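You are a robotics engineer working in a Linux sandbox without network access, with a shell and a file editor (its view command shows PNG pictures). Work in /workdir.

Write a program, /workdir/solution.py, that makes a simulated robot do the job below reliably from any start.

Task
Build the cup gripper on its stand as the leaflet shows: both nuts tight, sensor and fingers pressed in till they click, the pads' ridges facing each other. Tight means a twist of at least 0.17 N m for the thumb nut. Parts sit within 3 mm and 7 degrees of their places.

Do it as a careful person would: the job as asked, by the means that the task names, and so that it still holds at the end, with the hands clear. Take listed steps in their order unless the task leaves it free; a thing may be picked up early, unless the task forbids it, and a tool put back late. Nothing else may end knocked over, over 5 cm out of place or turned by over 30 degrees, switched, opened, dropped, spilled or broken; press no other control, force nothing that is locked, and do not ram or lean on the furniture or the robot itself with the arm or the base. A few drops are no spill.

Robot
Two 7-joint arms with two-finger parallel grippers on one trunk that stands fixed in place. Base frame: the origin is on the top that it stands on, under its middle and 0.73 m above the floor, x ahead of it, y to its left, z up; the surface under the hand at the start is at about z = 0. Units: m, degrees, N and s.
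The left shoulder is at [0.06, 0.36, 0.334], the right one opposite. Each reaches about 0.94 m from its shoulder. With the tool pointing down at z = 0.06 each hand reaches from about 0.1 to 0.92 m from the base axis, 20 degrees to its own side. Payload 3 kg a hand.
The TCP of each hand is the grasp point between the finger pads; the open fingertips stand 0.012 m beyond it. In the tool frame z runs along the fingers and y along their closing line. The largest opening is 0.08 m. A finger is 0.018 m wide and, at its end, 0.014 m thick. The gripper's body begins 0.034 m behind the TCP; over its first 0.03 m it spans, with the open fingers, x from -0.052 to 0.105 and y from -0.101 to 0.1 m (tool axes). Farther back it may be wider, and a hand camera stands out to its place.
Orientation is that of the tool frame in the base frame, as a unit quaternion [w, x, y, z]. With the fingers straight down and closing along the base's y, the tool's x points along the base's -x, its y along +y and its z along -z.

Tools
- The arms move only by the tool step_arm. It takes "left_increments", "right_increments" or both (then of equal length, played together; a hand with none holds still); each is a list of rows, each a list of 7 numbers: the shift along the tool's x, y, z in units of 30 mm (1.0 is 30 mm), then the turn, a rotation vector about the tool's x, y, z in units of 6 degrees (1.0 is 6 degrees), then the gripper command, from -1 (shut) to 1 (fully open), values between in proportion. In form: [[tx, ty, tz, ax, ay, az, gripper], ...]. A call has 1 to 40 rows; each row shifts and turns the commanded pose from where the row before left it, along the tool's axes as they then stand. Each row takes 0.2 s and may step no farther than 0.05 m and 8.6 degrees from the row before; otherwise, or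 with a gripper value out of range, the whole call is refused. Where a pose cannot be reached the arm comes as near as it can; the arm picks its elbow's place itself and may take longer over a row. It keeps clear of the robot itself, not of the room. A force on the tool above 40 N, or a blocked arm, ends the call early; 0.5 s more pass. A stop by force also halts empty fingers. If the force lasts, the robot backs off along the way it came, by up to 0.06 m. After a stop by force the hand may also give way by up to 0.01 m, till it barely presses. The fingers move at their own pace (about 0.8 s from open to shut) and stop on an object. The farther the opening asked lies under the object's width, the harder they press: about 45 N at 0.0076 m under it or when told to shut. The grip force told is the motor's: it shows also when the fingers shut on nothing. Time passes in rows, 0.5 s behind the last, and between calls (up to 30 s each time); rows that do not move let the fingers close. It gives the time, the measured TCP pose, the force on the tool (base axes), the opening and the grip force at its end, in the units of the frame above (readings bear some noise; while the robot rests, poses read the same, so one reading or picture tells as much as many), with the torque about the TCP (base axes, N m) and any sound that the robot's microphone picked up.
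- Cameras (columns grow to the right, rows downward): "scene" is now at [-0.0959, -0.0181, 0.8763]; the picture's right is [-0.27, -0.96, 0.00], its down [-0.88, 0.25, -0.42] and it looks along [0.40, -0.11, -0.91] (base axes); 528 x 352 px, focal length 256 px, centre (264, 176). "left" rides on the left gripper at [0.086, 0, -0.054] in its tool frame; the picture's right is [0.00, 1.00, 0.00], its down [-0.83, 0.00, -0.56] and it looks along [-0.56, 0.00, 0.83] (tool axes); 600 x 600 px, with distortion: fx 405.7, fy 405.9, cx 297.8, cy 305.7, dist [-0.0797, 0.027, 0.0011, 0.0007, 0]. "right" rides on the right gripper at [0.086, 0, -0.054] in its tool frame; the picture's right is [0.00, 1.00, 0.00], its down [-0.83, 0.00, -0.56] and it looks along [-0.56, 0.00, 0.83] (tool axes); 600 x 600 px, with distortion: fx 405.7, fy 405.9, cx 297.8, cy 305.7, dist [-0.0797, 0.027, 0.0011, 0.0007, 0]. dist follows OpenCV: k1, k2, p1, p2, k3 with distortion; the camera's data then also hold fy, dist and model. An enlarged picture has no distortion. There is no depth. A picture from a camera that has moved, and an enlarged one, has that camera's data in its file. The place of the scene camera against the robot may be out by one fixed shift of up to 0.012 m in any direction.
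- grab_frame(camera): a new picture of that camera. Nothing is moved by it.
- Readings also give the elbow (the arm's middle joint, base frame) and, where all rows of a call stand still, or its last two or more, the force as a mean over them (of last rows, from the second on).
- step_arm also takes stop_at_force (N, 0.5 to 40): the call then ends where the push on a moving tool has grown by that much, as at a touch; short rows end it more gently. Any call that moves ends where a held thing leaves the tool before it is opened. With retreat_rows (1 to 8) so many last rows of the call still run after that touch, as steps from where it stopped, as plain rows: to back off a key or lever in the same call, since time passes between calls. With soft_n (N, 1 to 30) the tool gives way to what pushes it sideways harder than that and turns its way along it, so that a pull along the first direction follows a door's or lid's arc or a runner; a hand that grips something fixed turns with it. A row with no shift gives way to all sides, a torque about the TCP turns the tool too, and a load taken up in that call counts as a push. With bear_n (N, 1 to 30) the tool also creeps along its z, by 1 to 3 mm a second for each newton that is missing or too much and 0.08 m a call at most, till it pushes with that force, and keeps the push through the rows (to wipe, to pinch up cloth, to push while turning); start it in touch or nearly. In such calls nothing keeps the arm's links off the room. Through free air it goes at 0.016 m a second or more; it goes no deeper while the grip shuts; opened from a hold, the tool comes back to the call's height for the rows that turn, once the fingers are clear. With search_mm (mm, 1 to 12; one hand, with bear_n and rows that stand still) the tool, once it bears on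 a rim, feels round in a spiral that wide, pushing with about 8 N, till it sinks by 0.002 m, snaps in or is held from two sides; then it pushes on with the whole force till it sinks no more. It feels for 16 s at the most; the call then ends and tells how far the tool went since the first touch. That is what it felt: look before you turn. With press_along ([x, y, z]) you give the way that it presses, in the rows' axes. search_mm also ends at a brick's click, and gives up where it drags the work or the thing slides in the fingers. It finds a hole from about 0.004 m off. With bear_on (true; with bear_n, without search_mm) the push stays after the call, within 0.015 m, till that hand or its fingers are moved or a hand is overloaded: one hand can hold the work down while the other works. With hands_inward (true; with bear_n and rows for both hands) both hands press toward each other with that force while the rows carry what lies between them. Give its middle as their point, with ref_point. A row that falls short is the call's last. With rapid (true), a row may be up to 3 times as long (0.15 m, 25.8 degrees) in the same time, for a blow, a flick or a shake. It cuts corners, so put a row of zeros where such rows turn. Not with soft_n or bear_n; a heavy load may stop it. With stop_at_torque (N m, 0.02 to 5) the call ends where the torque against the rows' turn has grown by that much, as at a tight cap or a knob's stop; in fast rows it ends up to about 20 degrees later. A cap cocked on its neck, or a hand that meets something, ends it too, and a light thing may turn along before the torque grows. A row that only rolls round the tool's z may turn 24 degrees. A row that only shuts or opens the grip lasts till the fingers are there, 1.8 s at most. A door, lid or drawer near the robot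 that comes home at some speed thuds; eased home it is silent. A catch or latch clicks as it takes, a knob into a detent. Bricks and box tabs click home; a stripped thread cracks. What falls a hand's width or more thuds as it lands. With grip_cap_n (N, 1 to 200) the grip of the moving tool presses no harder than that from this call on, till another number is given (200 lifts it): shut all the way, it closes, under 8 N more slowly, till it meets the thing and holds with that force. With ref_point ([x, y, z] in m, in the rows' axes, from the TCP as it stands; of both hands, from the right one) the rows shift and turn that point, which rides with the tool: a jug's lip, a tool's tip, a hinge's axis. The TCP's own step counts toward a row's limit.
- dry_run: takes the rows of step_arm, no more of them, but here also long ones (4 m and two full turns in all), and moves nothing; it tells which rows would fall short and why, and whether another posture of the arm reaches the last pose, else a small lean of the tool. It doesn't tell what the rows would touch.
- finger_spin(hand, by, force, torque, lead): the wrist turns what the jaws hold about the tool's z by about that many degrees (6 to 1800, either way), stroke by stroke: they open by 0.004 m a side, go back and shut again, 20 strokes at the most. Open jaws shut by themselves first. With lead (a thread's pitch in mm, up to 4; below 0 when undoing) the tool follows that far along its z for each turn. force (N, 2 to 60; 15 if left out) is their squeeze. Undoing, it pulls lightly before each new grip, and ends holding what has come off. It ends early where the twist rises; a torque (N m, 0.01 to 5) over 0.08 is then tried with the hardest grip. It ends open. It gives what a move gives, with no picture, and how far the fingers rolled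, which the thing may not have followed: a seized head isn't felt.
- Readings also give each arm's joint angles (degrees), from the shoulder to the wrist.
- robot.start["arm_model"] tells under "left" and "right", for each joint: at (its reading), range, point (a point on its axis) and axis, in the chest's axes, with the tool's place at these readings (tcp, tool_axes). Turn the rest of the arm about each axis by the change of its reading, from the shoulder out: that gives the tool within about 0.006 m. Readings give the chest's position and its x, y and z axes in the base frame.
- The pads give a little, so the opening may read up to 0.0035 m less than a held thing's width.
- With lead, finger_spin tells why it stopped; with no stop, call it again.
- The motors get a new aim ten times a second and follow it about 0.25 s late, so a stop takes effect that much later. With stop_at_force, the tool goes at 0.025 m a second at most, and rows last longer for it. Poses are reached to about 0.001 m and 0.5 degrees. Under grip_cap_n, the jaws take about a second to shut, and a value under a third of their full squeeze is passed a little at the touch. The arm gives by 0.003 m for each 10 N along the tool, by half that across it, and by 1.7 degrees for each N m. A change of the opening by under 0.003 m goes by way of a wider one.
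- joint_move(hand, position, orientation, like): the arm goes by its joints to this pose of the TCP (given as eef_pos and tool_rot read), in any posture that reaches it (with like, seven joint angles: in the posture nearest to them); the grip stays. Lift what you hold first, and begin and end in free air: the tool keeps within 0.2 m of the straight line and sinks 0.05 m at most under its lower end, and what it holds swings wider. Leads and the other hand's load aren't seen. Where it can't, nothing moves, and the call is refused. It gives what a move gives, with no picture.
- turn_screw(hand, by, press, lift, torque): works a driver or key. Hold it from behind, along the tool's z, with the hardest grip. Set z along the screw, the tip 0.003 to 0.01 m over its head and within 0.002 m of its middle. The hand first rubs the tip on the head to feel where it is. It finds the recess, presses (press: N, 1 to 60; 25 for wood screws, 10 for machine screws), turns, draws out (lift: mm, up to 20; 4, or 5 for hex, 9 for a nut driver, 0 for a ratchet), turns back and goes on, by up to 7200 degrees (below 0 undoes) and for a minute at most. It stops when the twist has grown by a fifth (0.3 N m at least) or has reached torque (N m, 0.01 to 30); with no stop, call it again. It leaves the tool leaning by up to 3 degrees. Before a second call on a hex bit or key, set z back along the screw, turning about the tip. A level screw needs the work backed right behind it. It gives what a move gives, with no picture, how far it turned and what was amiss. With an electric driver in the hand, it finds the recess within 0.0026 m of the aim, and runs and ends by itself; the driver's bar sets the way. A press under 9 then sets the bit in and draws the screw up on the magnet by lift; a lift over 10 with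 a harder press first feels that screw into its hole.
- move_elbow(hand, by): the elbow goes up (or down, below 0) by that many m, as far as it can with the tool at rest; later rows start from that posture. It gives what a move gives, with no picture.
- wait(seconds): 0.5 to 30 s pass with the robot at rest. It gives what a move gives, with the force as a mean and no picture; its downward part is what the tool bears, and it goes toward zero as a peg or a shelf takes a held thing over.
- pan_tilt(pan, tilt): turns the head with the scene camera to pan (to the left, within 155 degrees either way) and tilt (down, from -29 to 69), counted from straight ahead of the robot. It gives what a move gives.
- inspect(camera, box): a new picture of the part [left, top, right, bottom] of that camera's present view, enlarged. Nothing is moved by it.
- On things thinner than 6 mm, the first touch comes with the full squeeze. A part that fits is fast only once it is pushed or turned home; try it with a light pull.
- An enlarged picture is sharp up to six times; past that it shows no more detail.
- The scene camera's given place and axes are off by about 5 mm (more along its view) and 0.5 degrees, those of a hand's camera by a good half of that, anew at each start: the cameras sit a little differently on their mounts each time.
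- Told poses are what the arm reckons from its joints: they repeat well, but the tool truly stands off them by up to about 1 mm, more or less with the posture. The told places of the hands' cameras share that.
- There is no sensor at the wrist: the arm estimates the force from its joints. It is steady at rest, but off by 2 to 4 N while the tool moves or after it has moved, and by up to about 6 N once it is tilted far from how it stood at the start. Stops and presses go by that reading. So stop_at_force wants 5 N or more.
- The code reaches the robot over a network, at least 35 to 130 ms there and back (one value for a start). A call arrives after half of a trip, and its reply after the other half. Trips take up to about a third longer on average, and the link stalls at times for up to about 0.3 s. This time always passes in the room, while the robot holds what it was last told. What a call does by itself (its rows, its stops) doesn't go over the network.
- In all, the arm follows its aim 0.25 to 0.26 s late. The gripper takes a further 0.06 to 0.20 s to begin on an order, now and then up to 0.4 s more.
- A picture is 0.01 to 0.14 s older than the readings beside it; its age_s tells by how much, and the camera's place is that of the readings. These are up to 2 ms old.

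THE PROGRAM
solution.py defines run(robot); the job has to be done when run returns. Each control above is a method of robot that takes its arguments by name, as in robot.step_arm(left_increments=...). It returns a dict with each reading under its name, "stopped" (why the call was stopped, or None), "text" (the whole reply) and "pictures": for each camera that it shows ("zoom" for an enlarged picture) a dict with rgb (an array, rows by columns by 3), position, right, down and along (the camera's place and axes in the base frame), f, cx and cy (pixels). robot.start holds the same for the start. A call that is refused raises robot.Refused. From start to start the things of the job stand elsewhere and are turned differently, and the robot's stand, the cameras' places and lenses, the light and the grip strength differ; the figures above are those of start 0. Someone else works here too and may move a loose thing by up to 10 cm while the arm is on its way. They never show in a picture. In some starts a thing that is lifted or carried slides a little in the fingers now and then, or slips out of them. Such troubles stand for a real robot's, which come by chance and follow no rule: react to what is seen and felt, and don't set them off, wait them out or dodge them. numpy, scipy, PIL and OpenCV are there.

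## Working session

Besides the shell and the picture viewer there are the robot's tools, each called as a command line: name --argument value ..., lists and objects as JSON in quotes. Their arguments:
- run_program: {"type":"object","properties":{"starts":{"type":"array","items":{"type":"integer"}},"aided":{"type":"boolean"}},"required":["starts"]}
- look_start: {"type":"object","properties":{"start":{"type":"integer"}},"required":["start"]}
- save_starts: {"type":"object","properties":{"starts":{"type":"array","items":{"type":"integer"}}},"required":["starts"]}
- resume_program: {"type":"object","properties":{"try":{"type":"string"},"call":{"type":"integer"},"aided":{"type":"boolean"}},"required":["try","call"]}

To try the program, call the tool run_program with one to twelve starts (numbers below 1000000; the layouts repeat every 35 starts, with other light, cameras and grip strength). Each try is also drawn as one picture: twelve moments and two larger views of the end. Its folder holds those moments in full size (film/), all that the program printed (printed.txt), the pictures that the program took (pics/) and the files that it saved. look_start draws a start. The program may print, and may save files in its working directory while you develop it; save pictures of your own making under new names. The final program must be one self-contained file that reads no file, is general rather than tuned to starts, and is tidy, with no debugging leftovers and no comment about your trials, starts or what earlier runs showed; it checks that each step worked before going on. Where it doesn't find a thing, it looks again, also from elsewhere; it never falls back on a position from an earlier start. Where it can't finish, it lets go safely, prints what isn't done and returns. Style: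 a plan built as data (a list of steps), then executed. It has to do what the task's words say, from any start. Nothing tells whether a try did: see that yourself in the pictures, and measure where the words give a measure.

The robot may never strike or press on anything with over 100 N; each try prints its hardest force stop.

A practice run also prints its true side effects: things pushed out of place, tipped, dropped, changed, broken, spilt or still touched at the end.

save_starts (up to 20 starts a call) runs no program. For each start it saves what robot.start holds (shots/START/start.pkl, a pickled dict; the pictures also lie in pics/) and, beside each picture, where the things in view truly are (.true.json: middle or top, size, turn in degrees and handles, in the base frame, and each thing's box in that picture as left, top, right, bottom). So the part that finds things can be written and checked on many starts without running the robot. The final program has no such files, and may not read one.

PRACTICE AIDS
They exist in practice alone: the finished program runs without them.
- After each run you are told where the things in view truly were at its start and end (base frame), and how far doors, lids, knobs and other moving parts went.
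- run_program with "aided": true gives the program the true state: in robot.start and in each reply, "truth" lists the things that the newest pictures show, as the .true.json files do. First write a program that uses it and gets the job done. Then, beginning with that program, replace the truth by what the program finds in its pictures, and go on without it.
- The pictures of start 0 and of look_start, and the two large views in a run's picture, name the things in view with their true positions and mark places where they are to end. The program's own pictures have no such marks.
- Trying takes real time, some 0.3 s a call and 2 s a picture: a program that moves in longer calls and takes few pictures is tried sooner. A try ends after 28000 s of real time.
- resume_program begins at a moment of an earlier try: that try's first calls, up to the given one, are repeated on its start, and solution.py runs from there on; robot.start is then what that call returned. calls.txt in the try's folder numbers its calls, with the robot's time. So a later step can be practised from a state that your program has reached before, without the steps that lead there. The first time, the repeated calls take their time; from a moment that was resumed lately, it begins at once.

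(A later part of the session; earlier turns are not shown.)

```bash
cd /workdir && ls && ls src && wc -l src/*.py x1.py && cat build.sh
```

```text
build.sh
dev.py
gt.py
lib.py
mont.py
pics
runs
shots
solution.py
src
start0
t_cal.py
t_cal2.py
t_cal3.py
t_cal4.py
t_col.py
t_det.py
t_det2.py
t_dim.py
t_dim2.py
t_fit.py
t_lay.py
t_lay2.py
t_reach.py
t_tr.py
v
x1.py
00_head.py
10_geometry.py
20_parts.py
30_vision.py
35_detect.py
40_arm.py
kin0.py
   11 src/00_head.py
  246 src/10_geometry.py
   54 src/20_parts.py
  143 src/30_vision.py
  176 src/35_detect.py
  192 src/40_arm.py
   44 src/kin0.py
  137 x1.py
 1003 total
#!/bin/bash
# build.sh [out] : joins src/NN_*.py
out=${1:-solution.py}
python3 - "$out" <<'PY'
import sys,glob
open(sys.argv[1],'w').write('\n\n'.join(open(f).read().rstrip('\n')+'\n' for f in sorted(glob.glob('/workdir/src/[0-9][0-9]_*.py'))))
PY
```

```bash
cd /workdir && cat src/00_head.py src/10_geometry.py src/20_parts.py
```

```text
"""Builds the cup gripper on its stand.

Lengths are in millimetres and angles in degrees, except in the calls to the robot.
"""
import itertools
from dataclasses import dataclass, field

import cv2
import numpy as np
from numpy.linalg import inv, norm
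from scipy.spatial.transform import Rotation
# ---------------------------------------------------------------- geometry

def rotation(vector):
    """Rotation matrix of a rotation vector in degrees."""
    return cv2.Rodrigues(np.radians(np.asarray(vector, float)))[0]


def rotation_vector(matrix):
    return Rotation.from_matrix(matrix).as_rotvec(degrees=True)


def frame(position=(0, 0, 0), axes=np.eye(3)):
    result = np.eye(4)
    result[:3, :3], result[:3, 3] = axes, position
    return result


def level(x=0.0, y=0.0, z=0.0, yaw=0.0):
    """An upright frame."""
    return frame((x, y, z), rotation((0, 0, yaw)))


def twist(values):
    """A frame from a shift and a rotation vector."""
    return frame(values[:3], rotation(values[3:]))


def offset(a, b):
    """The twist that leads from frame a to frame b, in a's axes."""
    step = inv(a) @ b
    return np.r_[step[:3, 3], rotation_vector(step[:3, :3])]


def apply(pose, points):
    return np.asarray(points, float) @ pose[:3, :3].T + pose[:3, 3]


def yaw_of(pose):
    return np.degrees(np.arctan2(pose[1, 0], pose[0, 0]))


def wrap(angle, period=360.0):
    return (angle + period / 2) % period - period / 2


def unit(vectors):
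    return vectors / np.maximum(norm(vectors, axis=-1, keepdims=True), 1e-9)


def lifted(pose, height):
    return level(z=height) @ pose


def gap(a, b):
    """Level distance between the origins of two frames."""
    return norm(a[:2, 3] - b[:2, 3])


def rectangle(x0, x1, y0, y1):
    return np.array([(x0, y0), (x1, y0), (x1, y1), (x0, y1)], float)


def circle(radius, x=0.0, y=0.0, corners=32):
    angles = np.linspace(0, 2 * np.pi, corners, endpoint=False)
    return np.c_[x + radius * np.cos(angles), y + radius * np.sin(angles)]


def at_height(points, z):
    return np.c_[points, np.full(len(points), z)]


def walk(outline, spacing):
    """Points along a closed counter-clockwise outline, with their outward normals."""
    points, normals = [], []
    for a, b in zip(outline, np.roll(outline, -1, axis=0)):
        count = max(1, round(norm(b - a) / spacing))
        points.append(a + np.outer((np.arange(count) + 0.5) / count, b - a))
        normals.append(np.tile(unit(np.array([b[1] - a[1], a[0] - b[0]])), (count, 1)))
    return np.vstack(points), np.vstack(normals)


class Prism:
    """An upright convex solid whose top edge may be bevelled."""

    def __init__(self, outline, bottom, top, bevel=0.0):
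        self.outline, self.bottom, self.top, self.bevel = np.array(outline, float), bottom, top, bevel
        points, normals = walk(self.outline, np.inf)
        sides = np.c_[at_height(normals, 0), np.sum(points * normals, axis=1)]
        planes = [sides, [(0, 0, 1, top), (0, 0, -1, -bottom)]]
        if bevel:
            planes.append((sides + (0, 0, 1, top - bevel)) / np.sqrt(2))
        self.planes = np.vstack(planes)
        self.corners = np.vstack([at_height(self.outline, bottom), at_height(self.outline, top)])

    def distance(self, points):
        """How far at least the points lie outside; below zero inside."""
        return np.max(self.planes[:, :3] @ points.T - self.planes[:, 3:], axis=0)

    def hides(self, points, eye):
        """Which of the lines from the points to the eye pass through this solid."""
        outside = self.planes[:, :3] @ points.T - self.planes[:, 3:]
        rate = (self.planes[:, :3] @ eye - self.planes[:, 3])[:, None] - outside + 1e-9
        crossing, leaving = -outside / rate, rate > 0
        return np.where(leaving, 0, crossing).max(axis=0) < np.where(leaving, crossing, 1).min(axis=0)

    def rims(self, spacing):
        """Rows of point, tangent and the normals of the two faces that meet there."""
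        points, normals = walk(self.outline, spacing)
        side, up = at_height(normals, 0), np.tile((0, 0, 1.0), (len(points), 1))
        along = np.cross(up, side)
        rows = [np.c_[at_height(points, self.bottom), along, side, -up],
                np.c_[at_height(points - self.bevel * normals, self.top), along, side, up]]
        if self.bevel:
            rows.append(np.c_[at_height(points, self.top - self.bevel), along, side, unit(side + up)])
        return rows

    def heights(self, spacing):
        count = max(1, round((self.top - self.bevel - self.bottom) / spacing))
        return self.bottom + (np.arange(count) + 0.5) / count * (self.top - self.bevel - self.bottom)

    def edges(self, spacing):
        rows = self.rims(spacing)
        normals = self.planes[:len(self.outline), :3]
        for corner, after, before in zip(self.outline, normals, np.roll(normals, 1, axis=0)):
            if after @ before < 0.6:
                rows.append([(*corner, z, 0, 0, 1, *after, *before) for z in self.heights(spacing)])
        return np.vstack(rows)

    def limbs(self, eye, spacing):
        """Edges that depend on the point of view."""
        return np.zeros((0, 12))


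class Cylinder(Prism):
    def __init__(self, radius, bottom, top, bevel=0.0, x=0.0, y=0.0):
        super().__init__(circle(radius, x, y, 48 if radius > 20 else 32 if radius > 6 else 16), bottom, top, bevel)
        self.radius, self.centre = radius, np.array([x, y])

    def limbs(self, eye, spacing):
        towards = eye[:2] - self.centre
        if norm(towards) < 2 * self.radius:
            return np.zeros((0, 12))
        rows = []
        for side in (-1, 1):
            angle = np.arctan2(towards[1], towards[0]) + side * np.arccos(self.radius / norm(towards))
            out = np.array([np.cos(angle), np.sin(angle), 0])
            rows += [(*(self.centre + self.radius * out[:2]), z, 0, 0, 1, *out, *out) for z in self.heights(spacing)]
        return np.array(rows)


def box(half_x, half_y, bottom, top, bevel=0.0, x=0.0, y=0.0):
    return Prism(rectangle(x - half_x, x + half_x, y - half_y, y + half_y), bottom, top, bevel)


class Body:
    """Solids that belong together."""

    def __init__(self, solids):
        self.solids = solids
        self.corners = np.vstack([solid.corners for solid in solids])
        self.low, self.high = self.corners.min(axis=0), self.corners.max(axis=0)
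        self.middle = (self.low + self.high) / 2
        self.radius = norm(self.corners - self.middle, axis=1).max()

    def distance(self, points):
        return np.min([solid.distance(points) for solid in self.solids], axis=0)

    def holds(self, points):
        return self.distance(points) < 0

    def hides(self, points, eye):
        aside = self.middle - eye
        result = aside @ aside - np.maximum(unit(points - eye) @ aside, 0) ** 2 < self.radius ** 2
        if result.any():
            result[result] = np.any([solid.hides(points[result], eye) for solid in self.solids], axis=0)
        return result


def hidden(points, eye, screens):
    """Which points lie behind any of the (body, pose) pairs."""
    result = np.zeros(len(points), bool)
    for body, pose in screens:
        back = inv(pose)
        result |= body.hides(apply(back, points), apply(back, eye))
    return result


class Shape(Body):
    """A body that is known by its edges. The holes in its tops are given as (outline, height)."""

    def __init__(self, solids, holes=(), spacing=2.0):
        super().__init__(solids)
        self.holes, self.spacing = holes, spacing
        rows = np.vstack([solid.edges(spacing) for solid in solids])
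        point, first, second = rows[:, :3], rows[:, 6:9], rows[:, 9:]
        filled = sum(self.holds(point + 0.1 * way).astype(int)
                     for way in (first + second, first - 1.3 * second, second - 1.3 * first))
        rows = [rows[filled % 2 == 0]]
        for outline, z in holes:
            points, normals = walk(outline, spacing)
            up = np.tile((0, 0, 1.0), (len(points), 1))
            way_out = up * (1 + 4 * self.holds(at_height(points, z + 0.2)))[:, None]
            rows.append(np.c_[at_height(points, z), np.cross(up, at_height(normals, 0)), way_out, up])
        self.fixed_edges = np.vstack(rows)
        self.cloud = self.surface(max(spacing, 2.5))

    def edges(self, eye):
        """Points and tangents of the edges that show from the eye."""
        rows = np.vstack([self.fixed_edges] + [solid.limbs(eye, self.spacing) for solid in self.solids])
        shown = ~self.hides(rows[:, :3] + 0.15 * (rows[:, 6:9] + rows[:, 9:]), eye)
        return rows[shown, :3], rows[shown, 3:6]

    def tops(self, spacing):
        """Points on the faces that look up."""
        xs, ys = (np.arange(self.low[i] + spacing / 2, self.high[i], spacing) for i in (0, 1))
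        grid = np.stack(np.meshgrid(xs, ys), axis=-1).reshape(-1, 2)
        found = []
        for solid in self.solids:
            points = at_height(grid, solid.top + 0.1)
            found.append(points[(solid.distance(points - (0, 0, 0.2)) < 0) & ~self.holds(points)])
        found = np.vstack(found)
        for outline, z in self.holes:
            found = found[Prism(outline, z - 1, z + 1).distance(found) > 0]
        return found

    def surface(self, spacing):
        """Points all over the sides and tops, for keeping clear of them."""
        walls = [at_height(np.vstack([solid.outline, walk(solid.outline, spacing)[0]]), z) for solid in self.solids
                 for z in np.linspace(solid.bottom, solid.top, 2 + int((solid.top - solid.bottom) / 8))]
        return np.vstack(walls + [self.tops(2 * spacing)])


class Group:
    """(shape, pose) pairs that are seen as one shape."""

    def __init__(self, members):
        self.members = members
        self.corners = np.vstack([apply(pose, shape.corners) for shape, pose in members])
        self.middle = (self.corners.min(axis=0) + self.corners.max(axis=0)) / 2

    def edges(self, eye):
        found = [(shape.edges(apply(inv(pose), eye)), pose) for shape, pose in self.members]
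        points = np.vstack([apply(pose, points) for (points, _), pose in found])
        tangents = np.vstack([tangents @ pose[:3, :3].T for (_, tangents), pose in found])
        shown = ~hidden(points + 0.8 * unit(eye - points), eye, self.members)
        return points[shown], tangents[shown]
# ------------------------------------------------------------------- parts

EDGE_CONTRAST = 0.06
ROD = 20.0
ROD_TIP = 115.0


def rod_holes(radius, z):
    return [(circle(radius, x, corners=20), z) for x in (-ROD, ROD)]


def rounded(half_x, half_y, radius):
    arc = circle(radius, corners=16)
    return np.vstack([np.roll(arc, -4 * i, axis=0)[:5] + (sx * (half_x - radius), sy * (half_y - radius))
                      for i, (sx, sy) in enumerate(((1, 1), (-1, 1), (-1, -1), (1, -1)))])


def teeth(count, outline, bottom, top):
    return [Prism(outline @ rotation((0, 0, 360 * i / count))[:2, :2], bottom, top) for i in range(count)]


SHAPES = dict(
    stand=Shape([box(69.7, 54.7, 0, 8, 0.9), Cylinder(24, 8, 20), Cylinder(31, 20, 28, 0.8)]
                + [Cylinder(2.85, 28, ROD_TIP, 1, x) for x in (-ROD, ROD)],
                [(circle(4.15, x, y, 16), 8.8) for x in (-58, 58) for y in (-43, 43)], 3),
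    disc=Shape([Cylinder(29, 0.3, 11.7)], rod_holes(3.55, 11.7)),
    ring=Shape([Cylinder(29, 0.3, 9.8)], rod_holes(3.55, 9.8) + [(circle(11.05), 9.8)]),
    motor=Shape([Cylinder(29, 0.3, 29.8), Cylinder(3, 29.8, 48, 1)], rod_holes(3.5, 29.8)),
    rail=Shape([box(82, 26, 0, 8)] + [box(83, 3.3, 8, 19, 0.8, y=y) for y in (-22.7, 22.7)]
               + [box(2, 19.4, 8, 19, 0.8, x) for x in (-81, 81)] + [box(4.2, 8.25, 8, 18.6, x=x) for x in (-28.9, 28.9)]
               + [box(6.3, 4.4, 8, 19, 0.8, x, y) for x in (-72.7, 72.7) for y in (-15, 15)],
               rod_holes(3.5, 8) + [(circle(3.5, corners=20), 8)], 3),
    pinion=Shape([Cylinder(8.1, 0, 10, 0.4)] + teeth(16, rectangle(7.5, 9.1, -0.68, 0.68), 0.4, 9.5),
                 [(circle(3.2, corners=20), 9.2), (circle(4, corners=20), 10)], 1.5),
    slide=Shape([box(12, 19, 0, 22, 0.8), Prism(rectangle(12, 80, -19, -9.3), 0, 10)],
                [(rectangle(-5, 5, -11, 11), 22)]),
    stop=Shape([box(6, 10, 0, 22)], spacing=1.5),
    cover=Shape([Prism(rounded(32, 26, 3), 0, 10, 0.3)], rod_holes(3.7, 10) + [(circle(5, corners=20), 10)]),
    nut=Shape([Cylinder(7, 0, 5), Cylinder(11.1, 5, 16, 0.4)], [(circle(3.7, corners=20), 16)], 1.5),
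    sensor=Shape([Cylinder(4.5, 0, 8.5), Cylinder(7, 8.5, 31, 1)], [(circle(3.5, corners=20), 31.5)], 1.5),
    finger=Shape([box(4, 10, 0, 16), box(7, 14, 16, 30, 0.5), box(4, 11, 30, 72, 1.2)]),
    pad=Shape([box(8.5, 15.5, 0, 34),
               Prism([(8.5, 3), (15, 13), (15, 15.5), (8.5, 15.5)], 0, 34),
               Prism([(8.5, -3), (8.5, -15.5), (15, -15.5), (15, -13)], 0, 34)], spacing=1.5),
    holder=Shape([box(85, 28, 0, 12, 0.5)] + [box(8, 14.5, 12, 24, 0.8, x) for x in (-62, 62)]
                 + [Cylinder(8, 12, 18)], spacing=4),
    leaflet=Shape([Prism([(-96, 0), (96, 0), (0, 265)], -210, 210)], spacing=8),
    notebook=Shape([box(77, 105, 0, 13)], spacing=6),
)

ROBOT = Shape([Prism(circle(60, -18, 0, 12), 0, 120), box(45, 26, 120, 350, x=-15)] + [
    solid for y in (-360, 360) for solid in (
        box(85, 98, 0, 60, x=-15, y=y), Prism(circle(76, 60, y, 12), 0, 190), Prism(circle(125, 60, y, 12), 190, 420))],
    spacing=12)
```

```bash
cd /workdir && cat src/30_vision.py src/35_detect.py
```

```text
# ------------------------------------------------------------------ vision

def sample(image, pixels):
    """The image at sub-pixel places; zero outside of it."""
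    flat = pixels.reshape(-1, 2).astype(np.float32)
    padded = np.zeros((-(-len(flat) // 1024) * 1024 or 1024, 2), np.float32)
    padded[:len(flat)] = flat
    values = cv2.remap(image, padded.reshape(-1, 1024, 2), None, cv2.INTER_LINEAR)
    return values.reshape(len(padded), -1)[:len(flat)].reshape(pixels.shape[:-1] + image.shape[2:])


class View:
    """An enlarged picture (free of distortion) and the frame of the camera that took it."""

    def __init__(self, picture, pose):
        self.rgb, self.pose = picture["rgb"], pose
        self.f, self.centre = picture["f"], np.array([picture["cx"], picture["cy"]]) - 0.5
        self.size = np.array(self.rgb.shape[1::-1])
        self.cache = {}

    @property
    def eye(self):
        return self.pose[:3, 3]

    def project(self, points):
        local = (points - self.eye) @ self.pose[:3, :3]
        return self.centre + self.f * local[..., :2] / np.maximum(local[..., 2:], 1.0)

    def on_level(self, pixels, z):
        rays = np.c_[(pixels - self.centre) / self.f, np.ones(len(pixels))] @ self.pose[:3, :3].T
        return self.eye + rays * ((z - self.eye[2]) / np.minimum(rays[:, 2], -0.05))[:, None]

    def inside(self, pixels, margin=3):
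        return np.all((pixels >= margin) & (pixels < self.size - 1 - margin), axis=-1)

    def scale(self, point):
        """Pixels to the millimetre at that point."""
        return self.f / max((point - self.eye) @ self.pose[:3, 2], 1.0)

    def tones(self, blur):
        """Logarithmic brightness, redness and blueness."""
        if ("tones", blur) not in self.cache:
            red, green, blue = cv2.split(np.log(cv2.GaussianBlur(self.rgb.astype(np.float32), (0, 0), blur) + 10))
            self.cache["tones", blur] = cv2.merge([(red + green + blue) / 3, red - green, blue - green])
        return self.cache["tones", blur]

    def tensor(self, blur):
        """Products of the colour gradient, scaled so that a step of one gives about one."""
        if ("tensor", blur) not in self.cache:
            tones = self.tones(blur) * np.float32([1, 2, 1.5]) * (2.5 * np.hypot(blur, 0.9) / 8)
            gx, gy = cv2.Sobel(tones, -1, 1, 0), cv2.Sobel(tones, -1, 0, 1)
            self.cache["tensor", blur] = cv2.merge([np.sum(g, axis=2) for g in (gx * gx, gx * gy, gy * gy)])
        return self.cache["tensor", blur]

    def edge_map(self, blur):
        """Saturated edge strength, with the doubled angle of the edge's normal."""
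        if ("edges", blur) not in self.cache:
            xx, xy, yy = cv2.split(self.tensor(blur))
            self.cache["edges", blur] = cv2.merge([xx - yy, 2 * xy]) / (xx + yy + EDGE_CONTRAST ** 2)[..., None]
        return self.cache["edges", blur]

    def outline(self, shape, pose, screens=()):
        """The shape's edges that show here: their points (shape's frame), pixels and normals."""
        points, tangents = shape.edges(apply(inv(pose), self.eye))
        world = apply(pose, points)
        pixels = self.project(world)
        way = unit(self.project(apply(pose, points + 0.1 * tangents)) - pixels)
        keep = self.inside(pixels) & ~hidden(world, self.eye, screens)
        return points[keep], pixels[keep], np.c_[way[:, 1], -way[:, 0]][keep]

    def support(self, pixels, normals, blur):
        """How well edges at these pixels are borne out, from -1 to 1."""
        doubled = np.stack([normals[:, 0] ** 2 - normals[:, 1] ** 2, 2 * normals[:, 0] * normals[:, 1]], axis=-1)
        return np.sum(sample(self.edge_map(blur), pixels) * doubled, axis=-1)

    def nearest_edges(self, pixels, normals, reach):
        """For each pixel the way along its normal to the best edge within reach, and that edge's weight."""
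        steps = np.arange(-np.ceil(reach) - 1, np.ceil(reach) + 1.1, 0.5)
        xx, xy, yy = np.moveaxis(sample(self.tensor(1.2), pixels[:, None] + normals[:, None] * steps[:, None]), 2, 0)
        nx, ny = normals[:, :1], normals[:, 1:]
        across = np.maximum(xx * nx * nx + 2 * xy * nx * ny + yy * ny * ny, 0)
        strength = np.sqrt(across)
        before, here, after = strength[:, :-2], strength[:, 1:-1], strength[:, 2:]
        weight = (across / (xx + yy + EDGE_CONTRAST ** 2))[:, 1:-1] ** 2 * ((here >= before) & (here > after))
        merit = weight * np.sqrt(here) * np.exp(-(steps[1:-1] / reach) ** 2)
        best = np.arange(len(pixels)), merit.argmax(axis=1)
        bend = np.minimum(before[best] - 2 * here[best] + after[best], -1e-9)
        return steps[1:-1][best[1]] + np.clip(0.25 * (before[best] - after[best]) / bend, -0.5, 0.5), weight[best]


def edge_score(view, shape, pose, screens=(), tolerance=0.4):
    """The share of the shape's edges that the picture shows within the tolerance."""
    _, pixels, normals = view.outline(shape, pose, screens)
    if len(pixels) < 20:
        return 0.0
    reach = max(1.0, tolerance * view.scale(apply(pose, shape.middle)))
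    way, weight = view.nearest_edges(pixels, normals, reach)
    return float(np.mean(np.sqrt(weight) * (abs(way) <= reach)))


def search(view, shape, poses, ways, reach, step, screens=(), keep=4):
    """Shifts each pose over a grid along two directions; gives the best (score, pose) pairs."""
    ticks = np.arange(-reach, reach + step / 2, step)
    shifts = np.stack(np.meshgrid(ticks, ticks), axis=-1).reshape(-1, 2) @ np.asarray(ways, float)
    blur = max(1.0, round(0.6 * step * view.scale(apply(poses[0], shape.middle)) * 2) / 2)
    found = []
    for pose in poses:
        points, _, normals = view.outline(shape, pose, screens)
        if len(points) >= 20:
            some = slice(None, None, 1 + len(points) // 220)
            pixels = view.project(apply(pose, points[some]) + shifts[:, None])
            scores = view.support(pixels, normals[some], blur).mean(axis=1)
            found.append((float(scores.max()), frame(shifts[scores.argmax()]) @ pose))
    return sorted(found, key=lambda pair: -pair[0])[:keep]


def edge_equations(view, shape, pose, screens, reach):
    """Weighted linear equations for small twists of the shape and of the camera."""
    points, pixels, normals = view.outline(shape, pose, screens)
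    if len(points) < 10:
        return np.zeros((0, 6)), np.zeros((0, 6)), np.zeros(0)
    reach = max(1.5, reach * view.scale(apply(pose, shape.middle)))
    way, weight = view.nearest_edges(pixels, normals, reach)
    weight = np.sqrt(weight / (1 + (2.5 * way / reach) ** 2)) * 2 / reach
    local = apply(inv(view.pose) @ pose, points)
    slope = np.c_[normals, -np.sum(normals * local[:, :2], axis=1) / local[:, 2]] * view.f / local[:, 2:]
    own = slope @ view.pose[:3, :3].T @ pose[:3, :3]
    of_shape = np.c_[own, np.radians(np.cross(points, own))]
    of_camera = -np.c_[slope, np.radians(np.cross(local, slope))]
    return of_shape * weight[:, None], of_camera * weight[:, None], way * weight


def fit(views, shape, pose, spread, reaches=(1.5, 1.0, 0.7, 0.5, 0.35, 0.35)):
    """Moves the pose till its edges meet those in the (view, screens) pairs.

    `spread` tells how far each of the six freedoms of the shape's frame may be off."""
    start, stiffness = pose, 1 / np.maximum(spread, 1e-4)
    for reach in reaches:
        parts = [edge_equations(view, shape, pose, screens, reach) for view, screens in views]
        rows = np.vstack([0.3 * part[0] for part in parts] + [np.diag(stiffness)])
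        values = np.concatenate([0.3 * part[2] for part in parts] + [stiffness * offset(pose, start)])
        pose = pose @ twist(np.linalg.lstsq(rows, values, rcond=None)[0])
    return pose
# ---------------------------------------------------------- finding things

TABLE = np.array([(-10.0, -640.0), (800.0, 640.0)])
MAT_REDNESS = -0.26
FLAT = np.eye(3)[:2]
BALL = at_height(np.vstack([circle(radius) for radius in (1.2, 0.9, 0.6, 0.3, 0.05)]), 0)


@dataclass(frozen=True)
class Looks:
    """Redness and blueness, brightness against the mat, and the turn after which a thing looks the same."""
    chroma: tuple
    brightness: tuple = (-9, 9)
    period: float = 180


GREY = (0, 0)
LOOKS = dict(
    stand=Looks(GREY), rail=Looks(GREY, (-9, 0)), holder=Looks((0.23, -0.34)), notebook=Looks(GREY, (-9, 0)),
    disc=Looks((-0.55, 0.5)), ring=Looks((-0.86, -0.5)), motor=Looks((0.85, 0)),
    cover=Looks(GREY, (-0.35, 9)), slide=Looks(GREY, (-0.45, 9), 360), finger=Looks(GREY, (-9, -0.1)),
    pad=Looks((0.68, -0.75), period=360), stop=Looks((0.18, -1.35)), nut=Looks((0.22, -0.9), period=0),
    pinion=Looks(GREY, (0.2, 9), 22.5), sensor=Looks(GREY, (-0.6, 9), 0),
)


@dataclass(eq=False)
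class Thing:
    kind: str
    pose: np.ndarray
    score: float = 0.0

    @property
    def shape(self):
        return SHAPES[self.kind]

    @property
    def solid(self):
        return self.shape, self.pose

    @property
    def middle(self):
        return apply(self.pose, self.shape.middle)

    @property
    def corners(self):
        return apply(self.pose, self.shape.corners)

    @property
    def cloud(self):
        return apply(self.pose, self.shape.cloud)


def colours(view):
    """The view's tones, with the brightness told against the mat and the colour cast taken out."""
    if "colours" not in view.cache:
        tones = view.tones(1.0)
        mat = tones[(tones[..., 1] < -0.12) & (tones[..., 1] > -0.45) & (abs(tones[..., 2]) < 0.15)]
        usual = np.median(mat, axis=0) if len(mat) > tones.size / 30 else (4.7, MAT_REDNESS, 0)
        view.cache["colours"] = tones - np.float32(usual) + np.float32((0, MAT_REDNESS, 0))
    return view.cache["colours"]


def likeness(view, looks):
    """For each pixel, from 0 to 1, how well it suits these looks. Glare may wash a colour out."""
    if looks not in view.cache:
        brightness, chroma = colours(view)[..., 0], colours(view)[..., 1:]
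        own = np.float32(looks.chroma)
        strength = np.clip(chroma @ own / (own @ own + 1e-6), 0.5, 1.15)
        miss = norm(chroma - strength[..., None] * own, axis=2) / (0.13 + 0.06 * norm(own))
        lit = np.minimum(brightness - looks.brightness[0], looks.brightness[1] - brightness)
        view.cache[looks] = np.float32(np.clip(lit / 0.2 + 0.5, 0, 1) / (1 + miss ** 6))
    return view.cache[looks]


def footprint(shape, pose, cell):
    """A filter that answers 1 to the shape's outline seen from above with nothing like it around."""
    half = int(shape.radius / cell) + 5
    inner = np.zeros((2 * half + 1,) * 2, np.uint8)
    for solid in shape.solids:
        cells = (apply(pose, solid.corners)[:, 1::-1] / cell + half) * 16
        cv2.fillConvexPoly(inner, cv2.convexHull(np.int32(cells)), 1, shift=4)
    near, far = (cv2.dilate(inner, cv2.getStructuringElement(cv2.MORPH_ELLIPSE, (size, size))) for size in (3, 9 if cell < 3 else 7))
    core = cv2.erode(inner, np.ones((2, 2), np.uint8))
    return np.float32(core / core.sum() - 0.9 * (far - near) / (far - near).sum())


def turns(shape, period):
    """Yaws that lie close enough together for a coarse search."""
    return np.linspace(0, period, max(1, round(period * shape.radius / 450)), endpoint=False)


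def blobs(view, kind, rest, period, count):
    """Poses at which the picture has the thing's colour in about its outline."""
    shape, frame_of_view = SHAPES[kind], rectangle(0, view.size[0], 0, view.size[1])
    cell = np.clip(shape.radius / 12, 2, 5)
    centred = frame(-apply(rest, shape.middle) * (1, 1, 0)) @ rest
    height = np.median(apply(rest, shape.cloud)[:, 2]) * 1.3
    reach = view.on_level(frame_of_view, height)[:, :2]
    low, high = np.maximum(reach.min(axis=0), TABLE[0]), np.minimum(reach.max(axis=0), TABLE[1])
    if np.any(high < low + 10 * cell):
        return []
    xs, ys = (np.arange(low[i], high[i], cell) for i in (0, 1))
    pixels = view.project(np.stack(np.broadcast_arrays(xs[:, None], ys, height), axis=-1))
    plan = sample(likeness(view, LOOKS[kind]), pixels)
    if plan.sum() < 10:
        return []
    yaws = turns(shape, period)
    answers = np.array([cv2.filter2D(plan, -1, footprint(shape, level(yaw=yaw) @ centred, cell), borderType=0)
                        for yaw in yaws])
    best, found = answers.max(axis=0), []
    while len(found) < count and best.max() > 0.42:
        i, j = np.unravel_index(best.argmax(), best.shape)
        found.append(level(xs[i], ys[j], 0, yaws[answers[:, i, j].argmax()]) @ centred)
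        cv2.circle(best, (int(j), int(i)), int(0.5 * shape.radius / cell) + 3, 0, -1)
    return found


def turned(pose, shape, yaw):
    """The pose, turned about the upright through the shape's middle."""
    pivot = frame(apply(pose, shape.middle))
    return pivot @ level(yaw=yaw) @ inv(pivot) @ pose


def pin_down(view, kind, pose, period, screens, reach=7.0):
    """The thing where its edges fit best near that pose, with a score from 0 to 1."""
    shape = SHAPES[kind]
    nearby = apply(pose, shape.middle) + (shape.radius + reach) * BALL
    screens = [screen for screen in screens if hidden(nearby, view.eye, [screen]).any()]
    fine = 80 / shape.radius
    if period == 0:
        yaws = [0]
    elif shape.radius < 50:
        yaws = np.linspace(0, period, max(4, round(period / fine / 3)), endpoint=False)
    else:
        yaws = np.r_[np.arange(-4, 5) * fine, 180 + np.arange(-4, 5) * fine if period > 180 else []]
    best = Thing(kind, pose)
    for _, guess in search(view, shape, [turned(pose, shape, yaw) for yaw in yaws], FLAT, reach, 1.4, screens, 1 + (period > 180)):
        guess = fit([(view, screens)], shape, guess, (5, 5, 0.5, 0, 0, 9 if period else 0), (2, 1.4, 1, 0.7, 0.5))
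        score = rating(view, kind, guess, screens)
        if score > best.score:
            best = Thing(kind, guess, score)
    return best


def silhouette(view, shape, pose):
    mask = np.zeros(view.rgb.shape[:2], np.uint8)
    for solid in shape.solids:
        pixels = np.clip(view.project(apply(pose, solid.corners)), -5000, 5000)
        cv2.fillConvexPoly(mask, cv2.convexHull(np.int32(16 * pixels)), 1, shift=4)
    return mask


def features(view, kind, pose, screens):
    shape = SHAPES[kind]
    points = apply(pose, shape.cloud[::1 + len(shape.cloud) // 300])
    shown = np.mean(view.inside(view.project(points)) & ~hidden(points, view.eye, screens))
    if shown < 0.5:
        return 0, 0, 0, shown
    away = cv2.distanceTransform(1 - silhouette(view, shape, pose), cv2.DIST_L2, 3) / view.scale(points.mean(axis=0))
    like = likeness(view, LOOKS[kind])
    return edge_score(view, shape, pose, screens, 0.5), like[away == 0].mean(), like[(away > 2) & (away < 7)].mean(), shown


def rating(view, kind, pose, screens):
    """How well both the edges and the colour bear out a thing at this pose; 0 where too little of it shows."""
    edges, within, around, shown = features(view, kind, pose, screens)
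    return edges * min(1.0, within / 0.6) * (1 - around) * (0.5 + 0.5 * shown)


def detect(view, kind, screens, rest=np.eye(4), count=4):
    """Where the view may show things of this kind."""
    period = LOOKS[kind].period
    guesses = [pose for pose in blobs(view, kind, rest, period, count + 4)
               if not hidden(apply(pose, [SHAPES[kind].middle]), view.eye, screens)[0]]
    return [pin_down(view, kind, pose, period, screens) for pose in guesses[:count]]
```

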